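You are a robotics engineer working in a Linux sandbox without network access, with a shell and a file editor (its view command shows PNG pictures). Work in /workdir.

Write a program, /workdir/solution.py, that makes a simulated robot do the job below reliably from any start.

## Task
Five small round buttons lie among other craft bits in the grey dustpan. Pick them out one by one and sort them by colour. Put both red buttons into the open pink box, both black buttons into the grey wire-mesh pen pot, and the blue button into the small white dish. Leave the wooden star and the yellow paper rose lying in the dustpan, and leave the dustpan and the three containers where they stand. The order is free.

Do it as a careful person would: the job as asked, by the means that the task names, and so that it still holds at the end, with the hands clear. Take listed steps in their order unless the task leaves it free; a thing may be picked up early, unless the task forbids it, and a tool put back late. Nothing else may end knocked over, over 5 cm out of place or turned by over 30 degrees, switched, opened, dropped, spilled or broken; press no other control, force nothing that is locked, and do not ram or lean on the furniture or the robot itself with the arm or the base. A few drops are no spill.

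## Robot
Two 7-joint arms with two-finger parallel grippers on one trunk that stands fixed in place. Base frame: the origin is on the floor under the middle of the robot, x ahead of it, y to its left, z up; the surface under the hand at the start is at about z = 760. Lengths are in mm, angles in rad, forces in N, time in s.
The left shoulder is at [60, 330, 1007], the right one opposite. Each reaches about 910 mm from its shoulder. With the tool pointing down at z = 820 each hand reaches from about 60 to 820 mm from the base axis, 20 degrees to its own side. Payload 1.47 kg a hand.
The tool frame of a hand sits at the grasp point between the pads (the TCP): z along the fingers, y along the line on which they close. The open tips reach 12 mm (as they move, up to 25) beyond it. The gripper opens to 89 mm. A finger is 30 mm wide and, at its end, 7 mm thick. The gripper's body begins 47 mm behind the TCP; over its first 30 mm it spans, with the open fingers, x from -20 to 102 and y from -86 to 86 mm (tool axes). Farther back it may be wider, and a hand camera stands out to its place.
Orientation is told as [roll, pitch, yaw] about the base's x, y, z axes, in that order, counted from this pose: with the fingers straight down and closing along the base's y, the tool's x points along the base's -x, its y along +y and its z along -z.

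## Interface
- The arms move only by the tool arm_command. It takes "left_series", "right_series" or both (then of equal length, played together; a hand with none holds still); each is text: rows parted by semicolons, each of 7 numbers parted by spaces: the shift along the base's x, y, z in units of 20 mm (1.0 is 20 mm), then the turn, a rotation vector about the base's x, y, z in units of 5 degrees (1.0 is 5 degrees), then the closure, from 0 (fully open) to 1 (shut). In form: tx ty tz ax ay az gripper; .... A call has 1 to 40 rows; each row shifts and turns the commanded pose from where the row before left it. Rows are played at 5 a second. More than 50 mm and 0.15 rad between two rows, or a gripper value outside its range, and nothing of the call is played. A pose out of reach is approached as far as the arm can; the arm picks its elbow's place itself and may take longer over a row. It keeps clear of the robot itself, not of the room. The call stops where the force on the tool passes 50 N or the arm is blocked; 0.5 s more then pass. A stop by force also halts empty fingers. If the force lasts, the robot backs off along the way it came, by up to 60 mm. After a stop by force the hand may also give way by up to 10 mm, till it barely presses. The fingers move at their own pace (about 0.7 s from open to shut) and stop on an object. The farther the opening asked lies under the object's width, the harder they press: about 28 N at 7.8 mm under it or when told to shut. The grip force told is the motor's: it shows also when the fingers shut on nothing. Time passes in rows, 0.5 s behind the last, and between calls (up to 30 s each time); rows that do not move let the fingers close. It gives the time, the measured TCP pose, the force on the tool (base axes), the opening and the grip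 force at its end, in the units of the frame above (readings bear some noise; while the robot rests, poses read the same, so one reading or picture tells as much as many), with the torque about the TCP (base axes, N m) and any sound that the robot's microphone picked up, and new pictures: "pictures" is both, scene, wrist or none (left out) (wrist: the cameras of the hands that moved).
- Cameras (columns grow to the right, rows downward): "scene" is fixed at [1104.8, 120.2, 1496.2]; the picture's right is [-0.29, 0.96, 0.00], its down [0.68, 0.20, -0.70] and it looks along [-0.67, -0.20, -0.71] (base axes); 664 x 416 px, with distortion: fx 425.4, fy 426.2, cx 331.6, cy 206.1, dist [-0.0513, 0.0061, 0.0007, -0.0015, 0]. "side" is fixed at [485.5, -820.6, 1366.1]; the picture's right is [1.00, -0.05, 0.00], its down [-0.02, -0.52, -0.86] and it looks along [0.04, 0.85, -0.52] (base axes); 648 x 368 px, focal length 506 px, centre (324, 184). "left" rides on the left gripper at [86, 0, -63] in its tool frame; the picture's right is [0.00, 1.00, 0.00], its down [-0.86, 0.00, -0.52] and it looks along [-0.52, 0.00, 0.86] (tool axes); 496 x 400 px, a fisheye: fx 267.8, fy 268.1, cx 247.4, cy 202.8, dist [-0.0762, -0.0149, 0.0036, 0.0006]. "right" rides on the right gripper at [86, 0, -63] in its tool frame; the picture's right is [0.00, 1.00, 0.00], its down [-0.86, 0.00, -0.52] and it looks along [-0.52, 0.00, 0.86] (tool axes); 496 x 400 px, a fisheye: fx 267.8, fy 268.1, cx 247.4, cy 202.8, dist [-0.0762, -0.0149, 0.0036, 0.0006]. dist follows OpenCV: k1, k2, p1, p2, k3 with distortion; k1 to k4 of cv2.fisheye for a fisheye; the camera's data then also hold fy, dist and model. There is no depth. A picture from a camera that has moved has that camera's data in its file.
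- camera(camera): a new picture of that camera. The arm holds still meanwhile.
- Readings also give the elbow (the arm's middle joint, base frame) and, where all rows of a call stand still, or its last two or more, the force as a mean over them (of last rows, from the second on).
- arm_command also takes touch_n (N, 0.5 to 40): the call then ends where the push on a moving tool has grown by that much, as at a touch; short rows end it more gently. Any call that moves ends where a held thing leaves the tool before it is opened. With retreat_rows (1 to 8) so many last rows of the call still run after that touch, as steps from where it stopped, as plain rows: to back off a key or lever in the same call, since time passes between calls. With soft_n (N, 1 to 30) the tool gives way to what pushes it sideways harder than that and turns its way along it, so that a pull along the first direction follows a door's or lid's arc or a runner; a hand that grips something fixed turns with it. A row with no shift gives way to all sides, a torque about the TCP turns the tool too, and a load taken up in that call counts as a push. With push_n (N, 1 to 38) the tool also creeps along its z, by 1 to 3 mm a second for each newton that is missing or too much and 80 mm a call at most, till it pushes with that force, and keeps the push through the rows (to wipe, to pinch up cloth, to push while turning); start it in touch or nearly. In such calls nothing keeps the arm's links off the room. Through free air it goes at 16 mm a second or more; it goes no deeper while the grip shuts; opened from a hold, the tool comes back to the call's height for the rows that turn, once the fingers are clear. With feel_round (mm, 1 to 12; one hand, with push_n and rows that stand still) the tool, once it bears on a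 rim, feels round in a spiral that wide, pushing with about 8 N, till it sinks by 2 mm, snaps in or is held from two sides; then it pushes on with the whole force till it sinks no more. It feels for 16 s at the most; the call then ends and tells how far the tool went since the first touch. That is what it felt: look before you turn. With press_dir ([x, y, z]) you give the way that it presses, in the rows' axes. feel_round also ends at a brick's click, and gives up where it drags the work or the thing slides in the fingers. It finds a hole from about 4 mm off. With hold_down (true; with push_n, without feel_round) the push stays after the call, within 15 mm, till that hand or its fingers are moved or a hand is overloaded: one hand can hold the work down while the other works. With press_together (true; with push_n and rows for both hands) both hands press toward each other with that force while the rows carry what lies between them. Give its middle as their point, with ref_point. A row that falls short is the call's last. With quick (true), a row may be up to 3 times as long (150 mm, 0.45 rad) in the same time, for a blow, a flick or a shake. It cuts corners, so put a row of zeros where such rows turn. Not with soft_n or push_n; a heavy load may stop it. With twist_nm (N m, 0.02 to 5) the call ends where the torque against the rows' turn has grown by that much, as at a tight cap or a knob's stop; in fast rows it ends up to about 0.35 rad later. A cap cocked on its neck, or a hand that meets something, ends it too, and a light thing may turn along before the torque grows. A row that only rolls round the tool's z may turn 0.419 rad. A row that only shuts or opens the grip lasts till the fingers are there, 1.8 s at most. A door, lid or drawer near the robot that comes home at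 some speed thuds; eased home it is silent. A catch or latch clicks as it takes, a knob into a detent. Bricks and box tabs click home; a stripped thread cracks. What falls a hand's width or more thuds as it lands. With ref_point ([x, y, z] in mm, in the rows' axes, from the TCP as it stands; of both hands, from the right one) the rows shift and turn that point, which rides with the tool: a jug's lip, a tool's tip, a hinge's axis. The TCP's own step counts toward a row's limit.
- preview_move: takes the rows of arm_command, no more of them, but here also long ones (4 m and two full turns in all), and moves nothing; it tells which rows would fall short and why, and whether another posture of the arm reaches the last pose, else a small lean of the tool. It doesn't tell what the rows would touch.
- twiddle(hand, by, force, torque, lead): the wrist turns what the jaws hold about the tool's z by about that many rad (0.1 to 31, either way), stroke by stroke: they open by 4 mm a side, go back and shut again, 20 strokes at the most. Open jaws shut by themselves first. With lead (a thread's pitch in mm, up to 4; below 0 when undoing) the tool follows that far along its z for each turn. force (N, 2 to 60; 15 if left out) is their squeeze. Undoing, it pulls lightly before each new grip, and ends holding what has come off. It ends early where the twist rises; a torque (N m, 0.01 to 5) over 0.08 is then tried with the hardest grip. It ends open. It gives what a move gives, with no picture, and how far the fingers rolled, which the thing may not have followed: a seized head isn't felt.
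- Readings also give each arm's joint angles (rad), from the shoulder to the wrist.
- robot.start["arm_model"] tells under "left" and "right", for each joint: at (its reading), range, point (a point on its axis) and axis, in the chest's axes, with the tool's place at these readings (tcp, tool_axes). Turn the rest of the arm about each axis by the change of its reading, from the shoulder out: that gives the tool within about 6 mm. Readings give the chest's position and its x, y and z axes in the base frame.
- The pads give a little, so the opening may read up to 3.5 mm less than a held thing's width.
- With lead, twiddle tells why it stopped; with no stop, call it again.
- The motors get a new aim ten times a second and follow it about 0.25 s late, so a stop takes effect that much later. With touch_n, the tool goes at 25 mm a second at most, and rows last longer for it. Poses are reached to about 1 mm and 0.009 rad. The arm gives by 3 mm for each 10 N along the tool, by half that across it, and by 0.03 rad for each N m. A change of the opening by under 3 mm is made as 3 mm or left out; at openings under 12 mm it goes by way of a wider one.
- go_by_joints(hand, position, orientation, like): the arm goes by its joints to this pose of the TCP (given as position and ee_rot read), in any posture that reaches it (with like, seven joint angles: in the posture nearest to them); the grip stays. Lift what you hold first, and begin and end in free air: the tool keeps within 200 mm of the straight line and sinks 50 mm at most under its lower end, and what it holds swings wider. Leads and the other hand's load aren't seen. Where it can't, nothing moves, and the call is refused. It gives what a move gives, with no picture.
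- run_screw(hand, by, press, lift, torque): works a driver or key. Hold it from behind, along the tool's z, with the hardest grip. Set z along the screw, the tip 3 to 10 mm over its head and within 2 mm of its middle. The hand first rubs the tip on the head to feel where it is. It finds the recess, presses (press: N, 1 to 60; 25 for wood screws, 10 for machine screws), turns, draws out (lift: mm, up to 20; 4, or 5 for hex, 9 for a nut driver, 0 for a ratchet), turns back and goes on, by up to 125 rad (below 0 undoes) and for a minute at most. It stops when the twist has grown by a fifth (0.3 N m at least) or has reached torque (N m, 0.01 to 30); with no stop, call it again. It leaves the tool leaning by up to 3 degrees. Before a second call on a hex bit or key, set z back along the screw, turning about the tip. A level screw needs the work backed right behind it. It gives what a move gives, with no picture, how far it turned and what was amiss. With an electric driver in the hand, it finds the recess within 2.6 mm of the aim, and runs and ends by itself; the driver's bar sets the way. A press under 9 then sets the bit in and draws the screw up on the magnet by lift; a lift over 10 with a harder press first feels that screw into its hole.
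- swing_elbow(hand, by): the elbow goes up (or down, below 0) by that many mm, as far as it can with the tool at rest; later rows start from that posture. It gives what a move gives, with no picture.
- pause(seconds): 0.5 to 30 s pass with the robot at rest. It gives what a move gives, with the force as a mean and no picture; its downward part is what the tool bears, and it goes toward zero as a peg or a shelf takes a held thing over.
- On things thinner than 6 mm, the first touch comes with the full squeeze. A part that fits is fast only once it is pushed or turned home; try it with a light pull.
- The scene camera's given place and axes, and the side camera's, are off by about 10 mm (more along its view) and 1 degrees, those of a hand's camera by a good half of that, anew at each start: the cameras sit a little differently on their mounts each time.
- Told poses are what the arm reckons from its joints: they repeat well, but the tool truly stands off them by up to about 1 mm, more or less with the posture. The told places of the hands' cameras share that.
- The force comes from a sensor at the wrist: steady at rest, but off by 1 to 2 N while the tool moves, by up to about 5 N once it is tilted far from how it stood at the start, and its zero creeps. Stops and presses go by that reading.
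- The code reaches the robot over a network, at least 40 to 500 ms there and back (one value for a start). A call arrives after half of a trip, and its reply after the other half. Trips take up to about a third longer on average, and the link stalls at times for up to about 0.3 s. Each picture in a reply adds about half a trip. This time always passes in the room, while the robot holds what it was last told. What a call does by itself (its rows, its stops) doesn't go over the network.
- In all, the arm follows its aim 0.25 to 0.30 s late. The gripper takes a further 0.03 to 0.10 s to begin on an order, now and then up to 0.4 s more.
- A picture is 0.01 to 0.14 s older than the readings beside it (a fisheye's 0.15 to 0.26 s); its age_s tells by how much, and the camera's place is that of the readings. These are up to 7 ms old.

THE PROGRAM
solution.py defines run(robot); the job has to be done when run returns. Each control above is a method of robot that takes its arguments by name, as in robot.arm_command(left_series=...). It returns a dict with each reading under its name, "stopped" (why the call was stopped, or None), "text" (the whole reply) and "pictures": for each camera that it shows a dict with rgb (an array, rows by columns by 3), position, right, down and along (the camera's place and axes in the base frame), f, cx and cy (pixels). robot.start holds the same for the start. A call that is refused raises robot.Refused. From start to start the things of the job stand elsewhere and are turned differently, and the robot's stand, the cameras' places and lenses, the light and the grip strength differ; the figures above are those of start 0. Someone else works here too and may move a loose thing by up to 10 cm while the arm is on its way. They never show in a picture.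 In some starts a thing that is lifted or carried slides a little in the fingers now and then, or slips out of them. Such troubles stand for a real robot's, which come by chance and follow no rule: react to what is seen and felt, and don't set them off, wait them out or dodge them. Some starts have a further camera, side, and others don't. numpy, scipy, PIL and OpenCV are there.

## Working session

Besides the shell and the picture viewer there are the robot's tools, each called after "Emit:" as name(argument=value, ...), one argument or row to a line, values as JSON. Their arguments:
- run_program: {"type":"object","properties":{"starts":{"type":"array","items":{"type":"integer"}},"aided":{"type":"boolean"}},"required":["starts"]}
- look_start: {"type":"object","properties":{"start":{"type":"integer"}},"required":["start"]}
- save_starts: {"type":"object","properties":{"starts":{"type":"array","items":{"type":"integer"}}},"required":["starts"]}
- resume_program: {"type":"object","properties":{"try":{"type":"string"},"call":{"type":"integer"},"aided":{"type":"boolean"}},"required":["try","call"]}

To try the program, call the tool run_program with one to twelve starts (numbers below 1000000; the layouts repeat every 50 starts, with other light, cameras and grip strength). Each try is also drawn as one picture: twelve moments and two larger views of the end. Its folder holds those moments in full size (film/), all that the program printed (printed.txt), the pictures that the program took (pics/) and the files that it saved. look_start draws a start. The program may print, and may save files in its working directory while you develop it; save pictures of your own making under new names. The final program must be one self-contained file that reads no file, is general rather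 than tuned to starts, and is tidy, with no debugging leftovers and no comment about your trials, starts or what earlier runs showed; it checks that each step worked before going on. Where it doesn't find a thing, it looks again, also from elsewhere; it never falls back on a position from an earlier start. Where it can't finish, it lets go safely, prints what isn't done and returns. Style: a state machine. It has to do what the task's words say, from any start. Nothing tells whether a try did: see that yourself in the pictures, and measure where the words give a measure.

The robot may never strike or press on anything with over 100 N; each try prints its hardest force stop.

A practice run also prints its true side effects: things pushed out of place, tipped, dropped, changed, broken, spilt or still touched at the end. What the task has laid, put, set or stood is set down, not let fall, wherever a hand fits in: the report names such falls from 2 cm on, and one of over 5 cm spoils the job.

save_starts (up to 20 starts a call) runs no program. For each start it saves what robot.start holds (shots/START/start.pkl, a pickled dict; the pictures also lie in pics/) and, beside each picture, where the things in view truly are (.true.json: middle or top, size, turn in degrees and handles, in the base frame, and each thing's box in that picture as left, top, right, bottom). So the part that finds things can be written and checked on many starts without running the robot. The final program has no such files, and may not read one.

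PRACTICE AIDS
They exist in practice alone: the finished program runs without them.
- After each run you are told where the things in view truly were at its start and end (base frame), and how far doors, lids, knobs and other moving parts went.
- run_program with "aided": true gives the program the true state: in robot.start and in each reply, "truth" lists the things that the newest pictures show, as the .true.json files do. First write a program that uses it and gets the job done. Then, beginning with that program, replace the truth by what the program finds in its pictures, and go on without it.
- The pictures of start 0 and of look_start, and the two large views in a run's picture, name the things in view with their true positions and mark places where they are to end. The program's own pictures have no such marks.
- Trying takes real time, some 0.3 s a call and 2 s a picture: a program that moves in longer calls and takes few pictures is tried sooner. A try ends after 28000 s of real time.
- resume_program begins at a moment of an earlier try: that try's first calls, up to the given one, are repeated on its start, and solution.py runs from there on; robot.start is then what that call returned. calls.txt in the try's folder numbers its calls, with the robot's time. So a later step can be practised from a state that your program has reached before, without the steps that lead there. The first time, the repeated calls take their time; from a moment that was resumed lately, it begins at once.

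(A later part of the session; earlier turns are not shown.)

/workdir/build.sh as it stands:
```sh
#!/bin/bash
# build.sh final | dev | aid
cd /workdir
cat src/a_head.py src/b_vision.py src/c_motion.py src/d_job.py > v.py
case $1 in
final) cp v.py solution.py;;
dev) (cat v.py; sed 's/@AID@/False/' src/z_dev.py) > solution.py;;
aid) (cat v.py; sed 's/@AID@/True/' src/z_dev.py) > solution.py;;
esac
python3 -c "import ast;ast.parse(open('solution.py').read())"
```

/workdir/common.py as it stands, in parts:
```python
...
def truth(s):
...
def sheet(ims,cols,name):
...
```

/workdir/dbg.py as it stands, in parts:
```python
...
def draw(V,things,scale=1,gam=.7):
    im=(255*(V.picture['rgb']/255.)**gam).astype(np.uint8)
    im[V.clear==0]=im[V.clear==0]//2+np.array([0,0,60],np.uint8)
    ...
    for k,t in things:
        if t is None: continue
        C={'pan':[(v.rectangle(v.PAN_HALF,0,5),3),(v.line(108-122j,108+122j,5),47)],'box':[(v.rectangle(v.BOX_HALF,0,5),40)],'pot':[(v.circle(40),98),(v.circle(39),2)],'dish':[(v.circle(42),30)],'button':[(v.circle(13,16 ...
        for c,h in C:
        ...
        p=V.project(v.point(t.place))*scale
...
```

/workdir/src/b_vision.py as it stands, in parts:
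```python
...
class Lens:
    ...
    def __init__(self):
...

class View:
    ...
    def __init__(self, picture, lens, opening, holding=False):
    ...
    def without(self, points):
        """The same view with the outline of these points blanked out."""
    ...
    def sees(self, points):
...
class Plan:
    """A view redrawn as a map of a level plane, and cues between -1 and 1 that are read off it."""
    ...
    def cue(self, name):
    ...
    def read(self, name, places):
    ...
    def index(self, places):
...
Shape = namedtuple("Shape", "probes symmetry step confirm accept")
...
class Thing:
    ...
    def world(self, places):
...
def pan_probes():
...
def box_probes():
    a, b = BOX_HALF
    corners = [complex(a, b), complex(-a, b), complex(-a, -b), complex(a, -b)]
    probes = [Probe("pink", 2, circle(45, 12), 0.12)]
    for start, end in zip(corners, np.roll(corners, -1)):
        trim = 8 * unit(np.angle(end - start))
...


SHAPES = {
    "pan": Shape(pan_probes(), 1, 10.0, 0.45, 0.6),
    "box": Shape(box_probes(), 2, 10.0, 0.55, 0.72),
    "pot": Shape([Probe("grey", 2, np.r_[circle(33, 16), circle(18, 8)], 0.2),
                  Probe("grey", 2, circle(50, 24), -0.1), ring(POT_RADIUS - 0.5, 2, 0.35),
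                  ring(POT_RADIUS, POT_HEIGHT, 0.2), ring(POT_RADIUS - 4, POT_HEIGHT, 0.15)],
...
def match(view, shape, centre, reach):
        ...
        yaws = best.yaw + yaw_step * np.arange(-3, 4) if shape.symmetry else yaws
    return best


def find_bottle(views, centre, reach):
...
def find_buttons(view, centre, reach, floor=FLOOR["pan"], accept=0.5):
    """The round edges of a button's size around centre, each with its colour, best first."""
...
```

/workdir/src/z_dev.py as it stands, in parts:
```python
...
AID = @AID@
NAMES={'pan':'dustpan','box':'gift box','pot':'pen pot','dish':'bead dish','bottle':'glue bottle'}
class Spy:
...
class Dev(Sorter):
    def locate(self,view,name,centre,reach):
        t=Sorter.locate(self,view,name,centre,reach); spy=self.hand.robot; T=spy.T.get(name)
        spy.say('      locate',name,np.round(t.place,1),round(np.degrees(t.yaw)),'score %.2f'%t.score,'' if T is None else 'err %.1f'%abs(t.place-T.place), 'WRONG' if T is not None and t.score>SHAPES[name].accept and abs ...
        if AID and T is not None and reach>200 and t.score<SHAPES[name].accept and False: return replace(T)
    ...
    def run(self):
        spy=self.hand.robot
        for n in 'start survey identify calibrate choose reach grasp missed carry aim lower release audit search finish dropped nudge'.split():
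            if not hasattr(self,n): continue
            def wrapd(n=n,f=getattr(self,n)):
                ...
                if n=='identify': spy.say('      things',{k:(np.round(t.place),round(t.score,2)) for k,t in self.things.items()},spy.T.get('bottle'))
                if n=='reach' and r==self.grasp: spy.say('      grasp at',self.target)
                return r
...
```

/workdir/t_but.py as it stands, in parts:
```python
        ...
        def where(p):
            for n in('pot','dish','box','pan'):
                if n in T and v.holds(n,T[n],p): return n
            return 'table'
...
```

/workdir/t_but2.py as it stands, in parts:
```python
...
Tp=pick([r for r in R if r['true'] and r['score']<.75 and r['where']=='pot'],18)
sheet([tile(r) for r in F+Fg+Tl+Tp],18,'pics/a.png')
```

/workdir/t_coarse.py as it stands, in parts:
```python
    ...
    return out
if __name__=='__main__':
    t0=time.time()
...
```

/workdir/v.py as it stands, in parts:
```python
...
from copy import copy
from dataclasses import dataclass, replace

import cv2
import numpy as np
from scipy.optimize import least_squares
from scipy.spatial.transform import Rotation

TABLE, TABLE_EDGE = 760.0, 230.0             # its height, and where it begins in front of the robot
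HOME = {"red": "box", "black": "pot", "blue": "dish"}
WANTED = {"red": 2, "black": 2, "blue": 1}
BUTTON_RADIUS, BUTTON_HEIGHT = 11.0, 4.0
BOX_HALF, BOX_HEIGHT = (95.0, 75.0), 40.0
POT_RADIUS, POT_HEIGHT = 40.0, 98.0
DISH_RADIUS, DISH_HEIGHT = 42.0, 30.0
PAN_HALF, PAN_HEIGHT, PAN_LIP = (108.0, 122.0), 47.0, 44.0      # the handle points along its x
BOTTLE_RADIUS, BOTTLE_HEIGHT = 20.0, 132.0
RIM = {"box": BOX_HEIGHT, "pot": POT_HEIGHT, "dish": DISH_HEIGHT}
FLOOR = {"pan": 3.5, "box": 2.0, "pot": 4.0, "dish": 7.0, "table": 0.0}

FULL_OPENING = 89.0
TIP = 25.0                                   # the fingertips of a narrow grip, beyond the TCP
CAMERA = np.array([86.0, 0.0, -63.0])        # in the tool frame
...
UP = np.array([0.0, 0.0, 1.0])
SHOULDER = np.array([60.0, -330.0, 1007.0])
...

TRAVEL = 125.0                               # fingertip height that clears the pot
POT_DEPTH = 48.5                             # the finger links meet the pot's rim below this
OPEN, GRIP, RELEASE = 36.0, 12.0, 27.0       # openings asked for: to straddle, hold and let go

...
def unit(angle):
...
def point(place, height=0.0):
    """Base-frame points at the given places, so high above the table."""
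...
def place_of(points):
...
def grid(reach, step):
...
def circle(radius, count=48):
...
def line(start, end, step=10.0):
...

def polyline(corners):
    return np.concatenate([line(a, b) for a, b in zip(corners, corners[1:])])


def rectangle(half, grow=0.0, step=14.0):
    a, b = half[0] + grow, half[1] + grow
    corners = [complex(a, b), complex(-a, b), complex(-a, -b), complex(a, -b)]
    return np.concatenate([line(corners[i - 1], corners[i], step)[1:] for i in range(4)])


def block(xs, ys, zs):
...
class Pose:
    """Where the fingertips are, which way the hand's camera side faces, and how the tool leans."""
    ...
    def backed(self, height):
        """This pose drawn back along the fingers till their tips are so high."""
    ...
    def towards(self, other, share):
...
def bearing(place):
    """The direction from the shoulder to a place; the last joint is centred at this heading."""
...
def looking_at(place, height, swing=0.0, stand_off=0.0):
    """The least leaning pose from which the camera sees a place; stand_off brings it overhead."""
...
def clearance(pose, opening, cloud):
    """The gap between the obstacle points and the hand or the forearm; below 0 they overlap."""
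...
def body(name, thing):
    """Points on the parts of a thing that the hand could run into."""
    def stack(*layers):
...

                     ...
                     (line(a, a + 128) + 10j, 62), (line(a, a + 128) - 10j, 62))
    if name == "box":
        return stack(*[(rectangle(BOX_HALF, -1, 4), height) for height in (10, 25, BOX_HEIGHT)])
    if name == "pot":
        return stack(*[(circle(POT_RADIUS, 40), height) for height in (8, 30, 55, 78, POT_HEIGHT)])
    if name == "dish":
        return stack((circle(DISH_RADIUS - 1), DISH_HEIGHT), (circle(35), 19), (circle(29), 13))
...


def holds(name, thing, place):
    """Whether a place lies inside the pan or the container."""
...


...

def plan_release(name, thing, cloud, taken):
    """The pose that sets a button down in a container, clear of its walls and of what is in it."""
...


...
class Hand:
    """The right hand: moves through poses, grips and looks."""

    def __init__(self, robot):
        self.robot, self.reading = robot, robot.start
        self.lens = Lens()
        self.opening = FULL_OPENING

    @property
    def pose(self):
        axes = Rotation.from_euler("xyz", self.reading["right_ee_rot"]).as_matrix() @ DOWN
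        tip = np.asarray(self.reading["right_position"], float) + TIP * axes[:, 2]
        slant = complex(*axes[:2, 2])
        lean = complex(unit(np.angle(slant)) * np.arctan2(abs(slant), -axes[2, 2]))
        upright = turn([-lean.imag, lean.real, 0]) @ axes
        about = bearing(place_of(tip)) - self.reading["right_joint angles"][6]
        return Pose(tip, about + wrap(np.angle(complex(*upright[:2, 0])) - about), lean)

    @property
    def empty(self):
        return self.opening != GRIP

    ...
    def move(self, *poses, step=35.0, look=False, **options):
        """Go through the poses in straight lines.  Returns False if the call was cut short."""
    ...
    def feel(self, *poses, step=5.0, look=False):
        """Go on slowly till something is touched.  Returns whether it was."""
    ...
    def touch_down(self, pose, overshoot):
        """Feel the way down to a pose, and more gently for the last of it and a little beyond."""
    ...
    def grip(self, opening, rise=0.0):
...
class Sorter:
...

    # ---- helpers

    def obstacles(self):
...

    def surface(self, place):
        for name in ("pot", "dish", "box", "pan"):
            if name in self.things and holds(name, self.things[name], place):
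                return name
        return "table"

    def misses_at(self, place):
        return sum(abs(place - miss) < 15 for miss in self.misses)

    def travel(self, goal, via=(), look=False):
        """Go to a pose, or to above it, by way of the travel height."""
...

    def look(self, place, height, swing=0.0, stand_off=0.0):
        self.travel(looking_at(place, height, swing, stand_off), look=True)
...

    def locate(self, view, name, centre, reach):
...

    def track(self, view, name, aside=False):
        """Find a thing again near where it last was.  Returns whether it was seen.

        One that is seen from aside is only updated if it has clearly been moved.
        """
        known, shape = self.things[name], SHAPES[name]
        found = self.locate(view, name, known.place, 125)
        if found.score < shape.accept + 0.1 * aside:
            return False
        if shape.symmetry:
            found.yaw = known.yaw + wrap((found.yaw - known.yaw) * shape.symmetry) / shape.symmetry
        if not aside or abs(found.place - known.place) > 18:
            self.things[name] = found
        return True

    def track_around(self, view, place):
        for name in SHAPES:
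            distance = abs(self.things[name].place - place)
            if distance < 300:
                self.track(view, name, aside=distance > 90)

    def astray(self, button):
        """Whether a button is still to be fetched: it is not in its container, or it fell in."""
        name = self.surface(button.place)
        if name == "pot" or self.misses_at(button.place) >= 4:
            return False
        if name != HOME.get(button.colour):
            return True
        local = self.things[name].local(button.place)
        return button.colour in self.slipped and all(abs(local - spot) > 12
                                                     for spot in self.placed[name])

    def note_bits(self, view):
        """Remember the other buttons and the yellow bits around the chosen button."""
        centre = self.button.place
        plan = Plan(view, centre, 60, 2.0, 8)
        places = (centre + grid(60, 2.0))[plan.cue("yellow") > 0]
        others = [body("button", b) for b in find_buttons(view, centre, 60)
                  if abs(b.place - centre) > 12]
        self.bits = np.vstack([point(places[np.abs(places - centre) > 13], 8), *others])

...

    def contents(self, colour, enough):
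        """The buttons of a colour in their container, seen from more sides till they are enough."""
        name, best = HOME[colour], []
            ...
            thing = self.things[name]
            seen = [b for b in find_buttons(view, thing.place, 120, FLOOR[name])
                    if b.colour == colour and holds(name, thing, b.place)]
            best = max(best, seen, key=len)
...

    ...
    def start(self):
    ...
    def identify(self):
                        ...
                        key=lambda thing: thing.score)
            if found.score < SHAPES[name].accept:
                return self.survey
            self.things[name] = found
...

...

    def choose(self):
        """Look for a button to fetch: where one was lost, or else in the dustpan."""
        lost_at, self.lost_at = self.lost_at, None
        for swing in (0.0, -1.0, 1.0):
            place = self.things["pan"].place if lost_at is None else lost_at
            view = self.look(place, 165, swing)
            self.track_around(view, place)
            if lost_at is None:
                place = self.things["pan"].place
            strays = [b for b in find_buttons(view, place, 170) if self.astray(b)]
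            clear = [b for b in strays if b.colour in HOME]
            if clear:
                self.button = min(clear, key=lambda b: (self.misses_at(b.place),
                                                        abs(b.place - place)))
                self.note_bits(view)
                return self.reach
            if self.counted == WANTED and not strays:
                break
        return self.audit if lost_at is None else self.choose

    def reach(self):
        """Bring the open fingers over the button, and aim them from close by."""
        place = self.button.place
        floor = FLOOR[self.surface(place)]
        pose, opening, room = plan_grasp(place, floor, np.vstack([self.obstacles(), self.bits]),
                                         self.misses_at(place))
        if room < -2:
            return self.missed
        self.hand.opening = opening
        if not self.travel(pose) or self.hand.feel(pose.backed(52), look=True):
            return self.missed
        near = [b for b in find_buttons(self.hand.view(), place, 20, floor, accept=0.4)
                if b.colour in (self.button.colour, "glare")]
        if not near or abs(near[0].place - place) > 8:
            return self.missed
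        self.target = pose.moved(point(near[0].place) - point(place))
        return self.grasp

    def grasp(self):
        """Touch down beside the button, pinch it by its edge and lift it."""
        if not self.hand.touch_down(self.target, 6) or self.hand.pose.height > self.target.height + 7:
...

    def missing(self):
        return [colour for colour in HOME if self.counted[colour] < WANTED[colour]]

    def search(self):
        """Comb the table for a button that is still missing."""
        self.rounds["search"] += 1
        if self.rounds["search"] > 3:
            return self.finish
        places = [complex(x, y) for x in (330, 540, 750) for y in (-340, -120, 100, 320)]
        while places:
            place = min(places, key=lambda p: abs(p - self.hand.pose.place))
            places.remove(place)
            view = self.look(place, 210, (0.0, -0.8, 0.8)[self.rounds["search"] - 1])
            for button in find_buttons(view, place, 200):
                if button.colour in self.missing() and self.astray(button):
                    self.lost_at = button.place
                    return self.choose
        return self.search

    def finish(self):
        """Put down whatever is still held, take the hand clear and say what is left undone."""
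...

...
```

```bash
cd /workdir && python3 - <<'EOF'
p='src/b_vision.py'; s=open(p).read()
s=s.replace('"pan": Shape(pan_probes(), 1, 10.0, 0.45, 0.6)','"pan": Shape(pan_probes(), 1, 10.0, 0.5, 0.66)')
open(p,'w').write(s)

p='src/a_head.py'; s=open(p).read()
s=s.replace("from scipy.optimize import least_squares\n","from scipy.ndimage import maximum_filter1d\nfrom scipy.optimize import least_squares\nfrom scipy.sparse.csgraph import dijkstra\nfrom scipy.spatial import KDTree\n")
s=s.replace("POT_DEPTH =","CARRY = 52.0                                 # one that just clears the box and the dish\nPOT_DEPTH =")
s=s.replace('''def polyline(corners):
    return np.concatenate([line(a, b) for a, b in zip(corners, corners[1:])])
''','''def polyline(corners, step=10.0):
    return np.concatenate([corners[:1]]
                          + [line(a, b, step)[1:] for a, b in zip(corners, corners[1:])])
''')
s=s.replace('''def rectangle(half, grow=0.0, step=14.0):
    a, b = half[0] + grow, half[1] + grow
    corners = [complex(a, b), complex(-a, b), complex(-a, -b), complex(a, -b)]
    return np.concatenate([line(corners[i - 1], corners[i], step)[1:] for i in range(4)])
''','''def corners_of(half):
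    """A rectangle's corners, anticlockwise and back to the first."""
    return np.array([1, -1, -1, 1, 1]) * half[0] + np.array([1j, 1j, -1j, -1j, 1j]) * half[1]


def distance_to(places, others):
    """From each of the places to the nearest of the others."""
    if not len(others):
        return np.full(np.shape(places), np.inf)
    return KDTree(point(others)).query(point(places))[0]
''')
open(p,'w').write(s)
p='src/b_vision.py'; s=open(p).read()
s=s.replace('''    a, b = BOX_HALF
    corners = [complex(a, b), complex(-a, b), complex(-a, -b), complex(a, -b)]
''','''    corners = corners_of(BOX_HALF)
''').replace("zip(corners, np.roll(corners, -1))","zip(corners, corners[1:])")
open(p,'w').write(s)

p='src/c_motion.py'; s=open(p).read()
s=s.replace("stack(*[(rectangle(BOX_HALF, -1, 4), height) for height in (10, 25, BOX_HEIGHT)])","stack(*[(polyline(corners_of(np.subtract(BOX_HALF, 1)), 4), height)\n                       for height in (6, 15, 27, BOX_HEIGHT)])")
a=s.index('def holds('); b=s.index('def plan_release(')
s=s[:a]+'''def gap_to(name, thing, places):
    """How far places lie outside a thing's outline; below 0 they are inside."""
    local = thing.local(places)
    if name in RADIUS:
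        return np.abs(local) - RADIUS[name]
    half = PAN_HALF if name == "pan" else BOX_HALF
    return np.maximum(np.abs(local.real) - half[0], np.abs(local.imag) - half[1])


def ground(things, places):
    """The height of what a button would lie on: the dustpan's lip is a ramp, the dish is hollow."""
    inward = things["pan"].local(places).real + PAN_HALF[0]
    profiles = {"pan": np.interp(inward, [0, 41, 45, 50], [0, 7, 5, FLOOR["pan"]]),
                "box": FLOOR["box"],
                "dish": np.interp(np.abs(places - things["dish"].place), [22, 30], [7, 13])}
    return sum(np.where(gap_to(name, things[name], places) < 0, height, 0.0)
               for name, height in profiles.items())


# ---------------------------------------------------------------------------------- planning

def path_clearance(pose, opening, cloud):
    """The least clearance on the way down along the fingers to a pose."""
    cloud = cloud[np.abs(place_of(cloud) - pose.place) < 130 + 500 * abs(pose.lean)]
    return min(clearance(pose.backed(pose.height + rise), opening, cloud) for rise in (0, 12, 40))


def corner_rise(lean):
    """How much higher than their lower corner the middle of leaning fingertips is."""
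    return FINGER_HALF * np.sin(abs(lean))


def stances(place, step, most):
    """Poses at a place for many headings, each leaning along its heading no more than it must."""
    for swing in np.radians(np.arange(-135, 136, step)):
        heading = bearing(place) + swing
        for tilt in np.radians(np.arange(0, most + 1, 2) if abs(swing) < 1.4 else [0]):
            pose = Pose(point(place, 5), heading, tilt * unit(heading))
            if pose.in_reach:
                yield pose, swing
                break


def plan_grasp(place, things, cloud, attempt):
    """The pose and opening that straddle a button best, or None if the fingers can't get at it.

    The button is thin, so the fingertips must come down to what it lies on.  Each further attempt
    prefers another turn of the hand.
    """
    liked = (0.0, 1.2, -1.2, 0.6)[attempt % 4]
    sole = block((-FINGER_HALF, 0, FINGER_HALF), (-1, 1), (0,))
    options = []
    for stance, swing in stances(place, 15, 14):
        slope = np.tan(abs(stance.lean))
        for offset, opening in product((0, -6, 6, -10, 10), (OPEN, 29.0)):
            along = sole[:, 0] + offset
            under = ground(things, place + (along + 1j * sole[:, 1] * (opening / 2 + 4))
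                           * unit(stance.heading))
            level = (under - along * slope).max()
            shortfall = max(0.0, level - ground(things, place))
            pose = replace(stance, tip=point(place + offset * unit(stance.heading),
                                             level + offset * slope))
            room = path_clearance(pose, opening, cloud) if shortfall < 1.4 else -np.inf
            if room > 0:
                cost = abs(swing - liked) + 0.3 * abs(offset) + 0.4 * (OPEN - opening) + 8 * shortfall
                options.append((min(room, 9.0) - 0.8 * cost, pose, opening))
    return max(options, key=lambda option: option[0])[1:] if options else None


def plan_drag(place, things, cloud):
    """The pose of shut fingers on top of a button and the shift that slides it to a better spot."""
    low = place_of(cloud[cloud[:, 2] < TABLE + 35])
    paths = place + np.outer(np.r_[circle(35, 24), circle(65, 24), circle(110, 24)],
                             np.linspace(0, 1, 16))
    room, heights = distance_to(paths, low), ground(things, paths)
    ends = paths[:, -1]
    uneven = np.ptp(ground(things, ends[:, None] + circle(28, 12)), axis=1)
    far = np.maximum(np.abs(ends - place_of(SHOULDER)) - UPRIGHT_REACH, 0)
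    merit = np.minimum(room[:, -1], 40) - 8 * uneven - 0.4 * far - 0.1 * np.abs(ends - place)
    free = (room.min(1) >= np.minimum(room[:, 0], 16) - 0.5) & (ends.real > TABLE_EDGE + 40) \\
        & (heights.max(1) < heights[:, 0] + 1)
    for end in ends[free][np.argsort(-merit[free])][:4]:
        options = []
        for (stance, swing), aside in product(stances(place, 15, 44), np.r_[0, circle(5, 8)]):
            heel = FINGER_HALF * np.cos(abs(stance.lean)) * (abs(stance.lean) > 0.03)
            pose = replace(stance, tip=point(place + aside + heel * unit(stance.heading),
                                             heights[0, 0] + BUTTON_HEIGHT + corner_rise(stance.lean)))
            shift = point(end) - point(place)
            gap = min(path_clearance(pose.moved(share * shift), 0.0, cloud) for share in (0, 0.5, 1))
            if gap > 0:
                cost = abs(swing) + 0.6 * abs(aside) + 10 * abs(stance.lean)
                options.append((min(gap, 8.0) - cost, pose, shift))
        if options:
            return max(options, key=lambda option: option[0])[1:]
    return None


def hazard(places, things, bits, goal):
    """The cost of carrying a button over places: what the hand could hit there, and how hard it
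    would be to fetch the button if it slipped."""
    def within(gap, full, none, cost):
        return np.interp(gap, [full, none], [cost, 0])

    gaps = {name: gap_to(name, thing, places) for name, thing in things.items()}
    cost = 1 + within(distance_to(places, bits), 12, 30, 6) \\
        + within(places.real, TABLE_EDGE, TABLE_EDGE + 60, 15) \\
        + np.maximum(np.abs(places - place_of(SHOULDER)) - UPRIGHT_REACH, 0) / 50
    for name in gaps.keys() - {"pan", goal}:
        cost += within(gaps[name], 40, 75, 60) if name in ("pot", "bottle") \\
            else within(gaps[name], 10, 50, 30)
    along = things["pan"].local(places).real
    walls = np.interp(along, [-PAN_HALF[0] + 10, -PAN_HALF[0] + 30, 0, PAN_HALF[0]], [1, 3, 5, 20])
    return cost + within(np.abs(gaps["pan"]), 12, 35, 1) * walls


def plan_route(start, end, things, bits, goal):
    """The corners of the cheapest way from start to end."""
    middle = (start + end) / 2
    field = hazard(middle + grid(480, 8.0), things, bits, goal)
    nodes = (middle + grid(abs(end - start) / 2 + 110, 32.0)).ravel()
    nodes = np.r_[start, end, nodes[np.abs(nodes - start) + np.abs(nodes - end)
                                    < abs(end - start) + 260]]
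    legs = nodes - nodes[:, None]
    cost = np.zeros(legs.shape)
    for share in np.linspace(0.025, 0.975, 20):
        cells = (nodes[:, None] + share * legs - middle) / 8.0 + (1 + 1j) * (len(field) // 2)
        rows, columns = (np.clip(np.rint(part), 0, len(field) - 1).astype(int)
                         for part in (cells.real, cells.imag))
        cost += field[rows, columns] * np.abs(legs) / 20
    previous = dijkstra(np.where(np.abs(legs) < 260, cost + 20, 0), indices=1,
                        return_predecessors=True)[1]
    route = [0]
    while route[-1] != 1:
        route.append(previous[route[-1]])
    return nodes[route]


def carry_poses(start, route, goal, things):
    """Poses along a route, as low as what stands there allows."""
    tall = np.vstack([body(name, things[name]) for name in things.keys() & {"pot", "bottle"}])
    low = np.vstack([body(name, things[name]) for name in ("pan", "box")])
    places, poses = polyline(route, 16), []
    for place, share in zip(places, np.linspace(0, 1, len(places))):
        pose = replace(start.towards(goal, share), tip=point(place, CARRY))
        if not pose.in_reach:
            pose.lean = looking_at(place, CARRY).lean
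        while clearance(pose, RELEASE, tall) < 16 or clearance(pose, RELEASE, low) < 3:
            pose = pose.moved(6 * UP)
        poses.append(pose)
    heights = maximum_filter1d([pose.height for pose in poses], 3)
    return [pose.moved((height - pose.height) * UP) for pose, height in zip(poses, heights)] + [goal]


'''+s[b:]
open(p,'w').write(s)
p='src/a_head.py'; s=open(p).read()
s=s.replace("from dataclasses import dataclass, replace\n","from dataclasses import dataclass, replace\nfrom itertools import product\n")
s=s.replace('RIM = {','RADIUS = {"pot": POT_RADIUS, "dish": DISH_RADIUS, "bottle": BOTTLE_RADIUS}\nRIM = {')
s=s.replace("FULL_OPENING = 89.0\n","FULL_OPENING, FINGER_HALF = 89.0, 15.0\n")
s=s.replace("\n\nTRAVEL =","\nUPRIGHT_REACH = 700.0                        # beyond this distance the hand has to lean\n\nTRAVEL =")
open(p,'w').write(s)
EOF
sed -i 's/v.rectangle(v.PAN_HALF,0,5)/v.polyline(v.corners_of(v.PAN_HALF),5)/; s/v.rectangle(v.BOX_HALF,0,5)/v.polyline(v.corners_of(v.BOX_HALF),5)/' dbg.py; sed -i "s/v.holds(n,T\[n\],p)/v.gap_to(n,T[n],p)<0/" t_but.py
python3 - <<'EOF'
p='/workdir/src/d_job.py'; s=open(p).read()
def sub(a,b,new):
    global s
    i=s.index(a); j=s.index(b,i); s=s[:i]+new+s[j:]
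sub("    def __init__(self, robot):","    # ---- helpers",'''    def __init__(self, robot):
        self.hand = Hand(robot)
        self.things = {}                        # pan, containers and bottle, by name
        self.counted = {colour: 0 for colour in HOME}    # buttons known to be in their container
        self.taken = []                         # where the buttons in the box lie, in its own axes
        self.survey_views = []
        self.rounds = {"survey": 0, "calibrate": 0, "search": 0}
        self.calibrated = False
        self.button = None                      # the one being fetched
        self.bits = np.empty((0, 3))            # points on the small things around it
        self.target = None                      # the pose to grasp, drag or release at
        self.pull = None                        # the shift of a drag
        self.lost = None                        # a button astray: its colour and where to look
        self.losses = []                        # all places where one was lost
        self.misses = []                        # places where an attempt on a button failed
        self.problems = []

''')
sub("    def surface(","    def misses_at",'''    def surface(self, place):
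        for name in ("pot", "dish", "box", "pan"):
            if gap_to(name, self.things[name], place) < (-8 if name == "dish" else 0):
                return name
        return "table"

''')
sub("    def travel(","    def look(",'''    def travel(self, goal, look=False):
        """Go to a pose, or to above it, high enough to clear everything."""
        here, height = self.hand.pose, TRAVEL
        if "bottle" in self.things \\
                and np.abs(line(here.place, goal.place) - self.things["bottle"].place).min() < 70:
            height = BOTTLE_HEIGHT + 15
        poses = [here.backed(height)] if here.height < height - 3 else []
        return self.hand.move(*poses, goal.backed(max(goal.height, height)), look=look)

''')
sub("    def track(","    def contents(",'''    def track(self, view, name, aside=False):
        """Find a thing again near where it last was.  Returns whether it was seen.

        One that is seen from aside is only updated if it has clearly been moved.
        """
        known, shape = self.things[name], SHAPES[name]
        found = self.locate(view, name, known.place, 125)
        moved = abs(found.place - known.place) > 14
        if found.score < (shape.accept if moved else shape.confirm):
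            return False
        if moved or not aside:
            self.things[name] = found
        return True

    def track_around(self, view, place, but=None):
        for name in SHAPES.keys() - {but}:
            known = self.things[name].place
            if abs(known - place) < 90:
                self.track(view, name)
            elif abs(known - place) < 330 and view.sees(point(known + circle(50, 16), 20)).mean() > 0.8:
                self.track(view, name, aside=True)

    def buttons(self, view, place, reach, **options):
        """The buttons in view around a place, leaving out the round marks on the pan's back."""
        pan, (a, b) = self.things["pan"], PAN_HALF
        for xs, ys, zs in (((a - 3, a + 4), (-b - 3, b + 3), (0, PAN_HEIGHT)),
                           ((a - 16, a + 4), (-b - 3, b + 3), (PAN_HEIGHT,)),
                           ((a + 70, a + 135), (-16, 16), (50, 66))):
            part = block(xs, np.linspace(*ys, 5), zs)
            view = view.without(point(pan.world(place_of(part)), part[:, 2]))
        return find_buttons(view, place, reach, **options)

    def strays(self, view, place, reach):
        """The buttons in view that are not in their container and have not been given up."""
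        return [b for b in self.buttons(view, place, reach)
                if self.surface(b.place) not in ("pot", HOME.get(b.colour))
                and self.misses_at(b.place) < 5]

    def note_bits(self, view):
        """Remember the other buttons and the yellow bits around the chosen button."""
        centre = self.button.place
        places = (centre + grid(180, 3.0))[Plan(view, centre, 180, 3.0, 8).cue("yellow") > 0]
        places = places[np.abs(places - centre) > 13]
        others = [body("button", b) for b in self.buttons(view, centre, 180, accept=0.6)
                  if abs(b.place - centre) > 12]
        self.bits = np.vstack([point(places, 6), point(places, 14), *others])

    def lose(self, place):
        self.lost = replace(self.button, place=place)
        self.losses.append(place)

''')
s=s.replace("if b.colour == colour and holds(name, thing, b.place)]","if b.colour == colour and gap_to(name, thing, b.place) < -8]")
s=s.replace("            seen = [b for b in find_buttons(view, thing.place, 120, FLOOR[name])","            seen = [b.place for b in find_buttons(view, thing.place, 120, FLOOR[name])")
s=s.replace('''                break
        return best
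''','''                break
        if name == "box":
            self.taken = [self.things[name].local(place) for place in best]
        return len(best)
''')
s=s.replace('''"""The buttons of a colour in their container, seen from more sides till they are enough."""''','''"""Count the buttons of a colour in their container, from more sides if they are too few."""''')
s=s.replace("if found.score < SHAPES[name].accept:\n                return self.survey","if found.score < SHAPES[name].accept:\n                return self.survey")
sub("    def choose(","    def missing(",'''    def choose(self):
        """Look for a button to fetch: one that was lost, or else the foremost in the dustpan."""
        lost, self.lost = self.lost, None
        for swing in (0.0, -1.0, 1.0):
            place = (lost or self.things["pan"]).place
            view = self.look(place, 165, swing)
            self.track_around(view, place)
            pan = self.things["pan"]
            strays = self.strays(view, (lost or pan).place, 170)
            wanted = [b for b in strays if b.colour in ([lost.colour] if lost else HOME)]
            if wanted:
                self.button = min(wanted, key=lambda b: 100 * self.misses_at(b.place) - 200 * b.score
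                                  + (abs(b.place - place) if lost else pan.local(b.place).real))
                self.note_bits(view)
                return self.reach
            if not strays and not self.missing():
                break
        return self.choose if lost else self.audit

    def reach(self):
        """Bring the fingers over the button, and aim them from close by."""
        place, tried = self.button.place, self.misses_at(self.button.place)
        cloud = np.vstack([self.obstacles(), self.bits])
        grasp = plan_grasp(place, self.things, cloud, tried)
        drag = plan_drag(place, self.things, cloud) if grasp is None or tried in (2, 4) else None
        if drag:
            (pose, self.pull), self.hand.opening = drag, 0.0
        elif grasp:
            pose, self.hand.opening = grasp
        else:
            return self.missed
        if not self.travel(pose) or self.hand.feel(pose.backed(52), look=True):
            return self.missed
        near = [b for b in self.buttons(self.hand.view(), place, 20, accept=0.35,
                                        floor=ground(self.things, place))
                if b.colour in (self.button.colour, "glare")]
        if not near or abs(near[0].place - place) > 8:
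            return self.missed
        self.target = pose.moved(point(near[0].place) - point(place))
        return self.drag if drag else self.grasp

    def drag(self):
        """Slide a button that the fingers can't straddle to where they can, with a light press."""
        if not self.hand.touch_down(self.target, 3) or self.hand.pose.height > self.target.height + 5:
            return self.missed
        self.hand.move(self.hand.pose.moved(self.pull), step=3, push_n=4.0, press_dir=[0, 0, -1])
        self.hand.move(self.hand.pose.moved(6 * UP))
        self.misses.append(self.button.place)
        self.lose(self.button.place + complex(place_of(self.pull)))
        return self.choose

    def grasp(self):
        """Touch down beside the button, pinch it by its edge and lift it."""
        if not self.hand.touch_down(self.target, 6) or self.hand.pose.height > self.target.height + 4:
            return self.missed
        self.hand.grip(GRIP)
        if not self.hand.holding:
            self.hand.grip(RELEASE)
            return self.missed
        self.hand.move(self.hand.pose.moved(10 * UP), step=5)
        return self.carry

    def missed(self):
        self.misses.append(self.button.place)
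        if self.surface(self.button.place) != "pan":
            self.lose(self.button.place)
        return self.choose

    def carry(self):
        """Take the button to just above its container's rim, and correct the aim from there.

        It is carried low and clear of the other containers, so that a slip does little harm.
        """
        name = HOME[self.button.colour]
        before = self.things[name]
        pose = plan_release(name, before, self.obstacles(), self.taken if name == "box" else [])
        if pose is None:
            self.problems.append(f"the {name} is out of reach")
            return self.finish
        here, gate = self.hand.pose, pose.backed(POT_HEIGHT + 25 if name == "pot" else CARRY)
        route = plan_route(here.place, gate.place, self.things, place_of(self.bits), name)
        arrived = self.hand.holding and self.hand.move(*carry_poses(here, route, gate, self.things),
                                                       step=24, look=True)
        if not self.hand.holding:
            return self.dropped
        view = self.hand.view()
        if not arrived or not self.track(view, name):
            return self.relocate
        shift = self.things[name].place - before.place
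        if abs(shift) > 14:
            return self.carry
        self.target = pose if name == "box" else pose.moved(point(shift) - point(0))
        return self.lower

    def relocate(self):
        """The container is not where it was: look for it from higher up."""
        name = HOME[self.button.colour]
        for height, swing in ((165, 0.0), (220, 0.6), (220, -0.8)):
            view = self.look(self.things[name].place, height, swing, 70)
            if not self.hand.holding:
                return self.dropped
            if self.track(view, name):
                self.track_around(view, self.things[name].place, but=name)
                return self.carry
        return self.survey

    def lower(self):
        """Go down till the button touches the floor or, in the pot, as deep as the hand fits."""
        name = HOME[self.button.colour]
        if not self.hand.feel(self.target.backed(RIM[name] + 10)):
            self.hand.touch_down(self.target, 0 if name == "pot" else 4)
        if not self.hand.holding:
            return self.release
        error = self.hand.pose.tip - self.target.tip
        if abs(place_of(error)) > 8 + 15 * abs(self.target.lean) \\
                or error[2] > (3.5 if name == "pot" else 14):
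            return self.relocate
        return self.release

    def release(self):
        """Let go, and see from above that the button lies in its container."""
        colour, spot = self.button.colour, self.hand.pose.place
        in_pot, before = HOME[colour] == "pot", self.counted[colour]
        self.hand.grip(RELEASE, rise=0.0 if in_pot else 1.0)
        seen = self.contents(colour, 1 if in_pot else before + 1)
        self.counted[colour] = before + 1 if in_pot and seen else seen
        if self.counted[colour] <= before:
            self.lose(spot)
        return self.choose

    def dropped(self):
        print(f"a {self.button.colour} button slipped out of the fingers")
        self.lose(self.hand.pose.place)
        self.hand.opening = OPEN
        return self.choose

    def audit(self):
        """The dustpan is empty: check that every container holds what it should.

        In the narrow pot one button may hide the other.
        """
        for colour, name in HOME.items():
            hidden = name == "pot" and self.counted[colour] >= WANTED[colour]
            seen = self.contents(colour, 1 if hidden else WANTED[colour])
            self.counted[colour] = WANTED[colour] if hidden and seen else seen
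        return self.search if self.missing() else self.finish

''')
sub("    def search(","    def finish(",'''    def search(self):
        """Comb the table for a button that is still missing, first where one was lost."""
        self.rounds["search"] += 1
        if self.rounds["search"] > 3:
            return self.finish
        rows = [(330, (320, 100, -120, -340)), (540, (-340, -120, 100, 320)),
                (750, (320, 100, -120, -340))]
        for place in self.losses[:-3:-1] + [complex(x, y) for x, ys in rows for y in ys]:
            view = self.look(place, 210, (0.5, -0.8, 0.0)[self.rounds["search"] - 1])
            for button in self.strays(view, place, 200):
                if button.colour in self.missing():
                    self.lost = button
                    return self.choose
        return self.search

''')
open(p,'w').write(s)
p='/workdir/src/z_dev.py'; s=open(p).read()
s=s.replace("carry aim lower release","carry relocate drag lower release").replace("r==self.grasp:","r!=self.missed:")
s=s.replace("t.score>SHAPES[name].accept and abs(t.place-T.place)>(8 if self.calibrated else 25)","t.score>SHAPES[name].accept and abs(t.place-T.place)>(12 if self.calibrated else 25)")
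open(p,'w').write(s)
EOF
./build.sh dev
cat > t_plan.py <<'EOF'
from common import *
import v,time
from v import *
NAMES={'pan':'dustpan','box':'gift box','pot':'pen pot','dish':'bead dish'}
def layout(s):
    T=truth(s); things={}
    for k,n in NAMES.items():
        t=[t for t in T if t['name']==n][0]; p=complex(*t['centre'][:2]); y=np.radians(t['yaw'])
        if k=='pan': y+=np.pi; p-=63*unit(y)
        things[k]=Thing(complex(p),float(y))
    tape=[complex(*t['centre'][:2]) for t in T if t['name'].startswith('masking')]
    if tape: things['bottle']=Thing(tape[0]+405+75j)
    c=things['pan'].place+63j
    B=[(c-78j-60,'black'),(c-78j+60,'blue'),(c-68j,'black'),(c-8j+60,'red'),(c-8j-60,'red')]
    return things,B,[c+7j,c+100-40j]
if __name__=='__main__':
    ims=[]
    for s in map(int,sys.argv[1:]):
        things,B,others=layout(s); im=np.full((420,400,3),255,np.uint8)
        px=lambda p:(int((p.real-200)/2),int((330-p.imag)/2))
        cloud=np.vstack([body(n,t) for n,t in things.items()])
        for q in place_of(cloud): cv2.circle(im,px(q),0,(0,0,0))
        taken=[]; t0=time.time()
        for i,(p,col) in enumerate(B):
            bits=np.vstack([body('x',Thing(q)) for q in others+[b[0] for b in B[i+1:]]])
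            g=plan_grasp(p,things,np.vstack([cloud,bits]),0)
            if g is None: print(s,col,'no grasp'); continue
            name=HOME[col]; pose=plan_release(name,things[name],cloud,taken)
            if name=='box': taken.append(things['box'].local(pose.place))
            gate=pose.backed(123 if name=='pot' else CARRY)
            route=plan_route(g[0].place,gate.place,things,place_of(bits),name); P=carry_poses(g[0],route,gate,things)
            for q in P: cv2.circle(im,px(q.place),1 if q.height<53 else 2 if q.height<70 else 4,{'red':(255,0,0),'blue':(0,0,255),'black':(0,140,0)}[col],-1)
        for q in others: cv2.circle(im,px(q),6,(200,160,0),1)
        cv2.putText(im,'%d %.1fs'%(s,time.time()-t0),(5,15),0,.5,(0,0,0)); ims.append(im)
    sheet(ims,4,'pics/a.png')
EOF
python3 t_plan.py 1 28 17 4 24 35 43 27 5 49 33 46
```

```text
(no output)
```

View /workdir/pics/a.png

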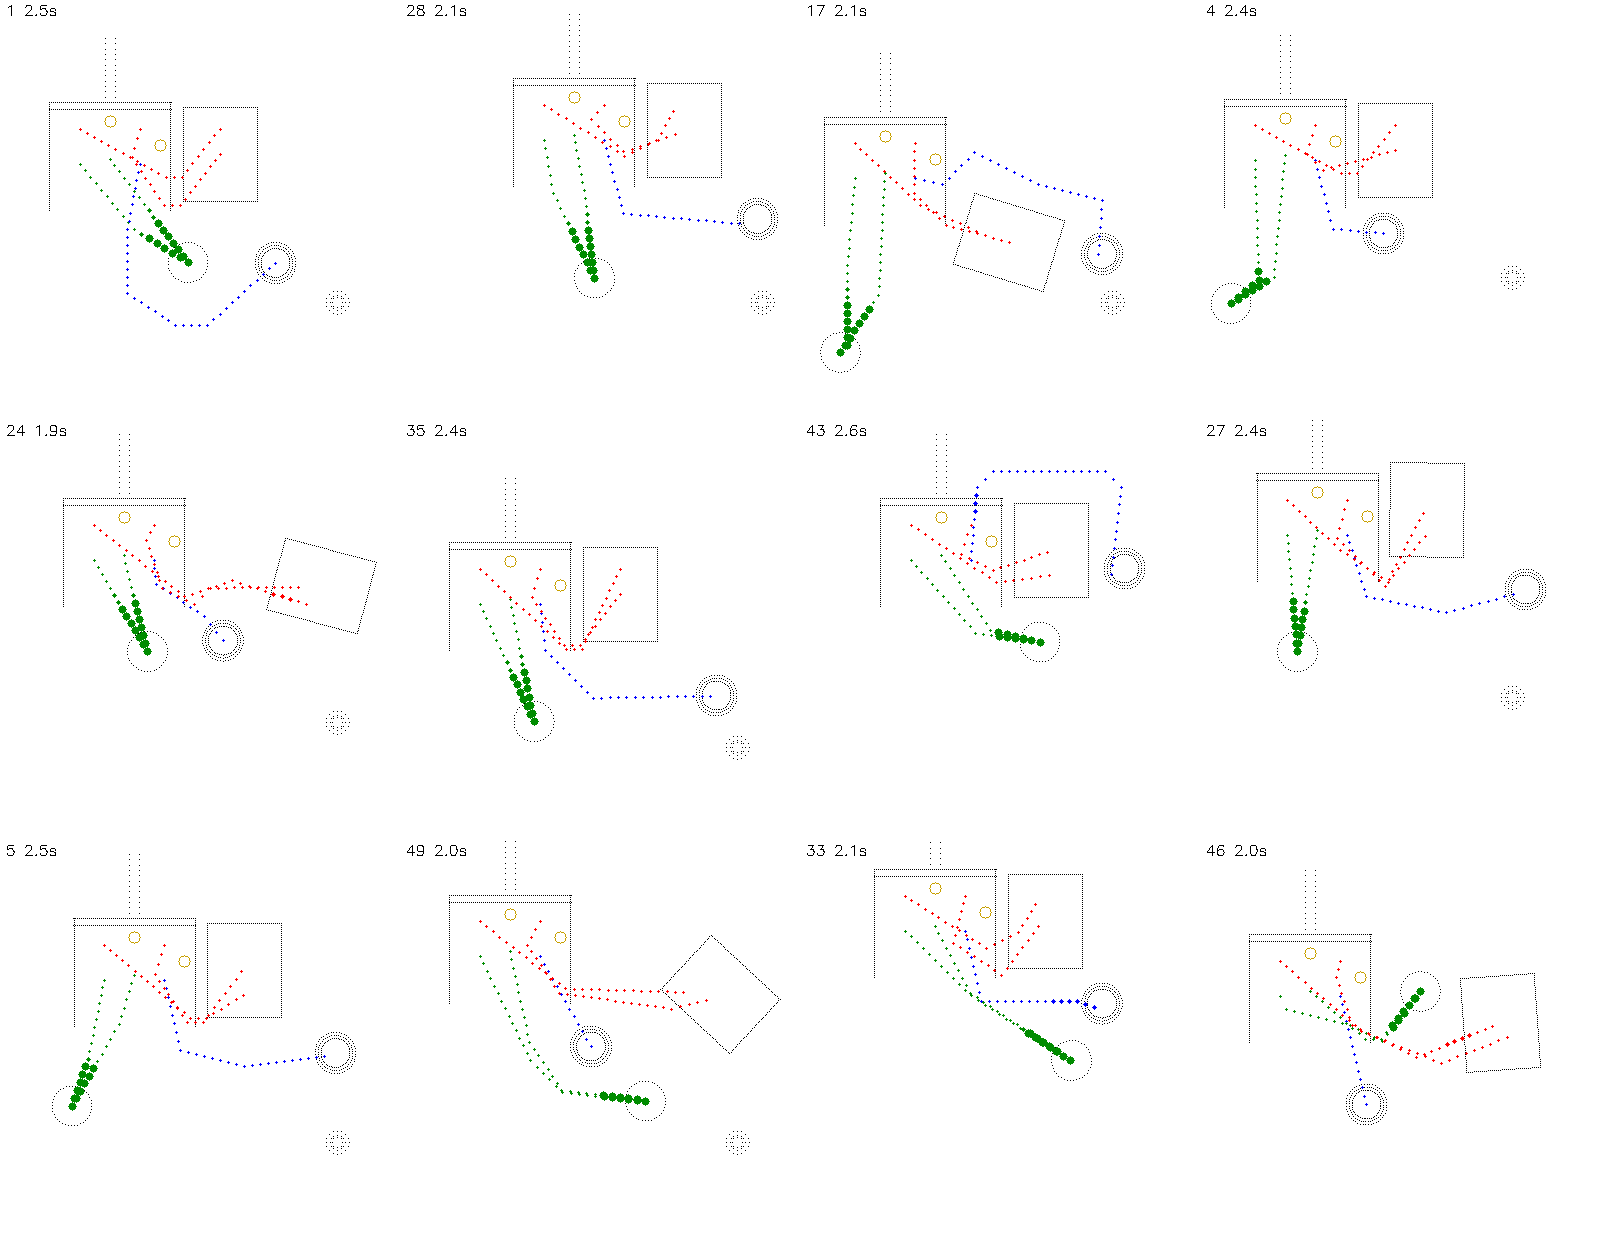

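```bash
cd /workdir && python3 - <<'EOF'
p='src/c_motion.py'; s=open(p).read()
a=s.index('    gaps = {name: gap_to(name, thing, places)'); b=s.index('def plan_route(')
s=s[:a]+'''    gaps = {name: gap_to(name, thing, places) for name, thing in things.items()}
    along = things["pan"].local(places).real + PAN_HALF[0]
    nearest, second = np.sort(list(gaps.values()), axis=0)[:2]
    return 1 + within(distance_to(places, bits), 12, 30, 6) \\
        + within(places.real, TABLE_EDGE, TABLE_EDGE + 60, 15) \\
        + np.interp(np.abs(places - place_of(SHOULDER)) - UPRIGHT_REACH, [0, 120, 200], [0, 3, 20]) \\
        + within(np.abs(gaps["pan"]), 12, 35, 1) * np.interp(along, [10, 30, 110, 200], [1, 3, 5, 20]) \\
        + within(nearest + second, 40, 65, 30) * (nearest > -10) \\
        + sum(np.interp(gaps[name], *SHUN[name]) for name in gaps.keys() - {"pan", goal})


'''+s[b:]
s=s.replace('''def hazard(places''','''SHUN = {"box": ([10, 45], [8, 0]), "dish": ([10, 45], [30, 0]),        # gaps, and their costs
        "pot": ([15, 40, 70], [100, 12, 0]), "bottle": ([40, 75], [60, 0])}


def hazard(places''')
s=s.replace("pose = pose.moved(6 * UP)","pose = pose.moved(3 * UP)")
open(p,'w').write(s)
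EOF
./build.sh dev; python3 t_plan.py 1 28 17 4 24 35 43 27 5 49 33 46
```

```text
(no output)
```

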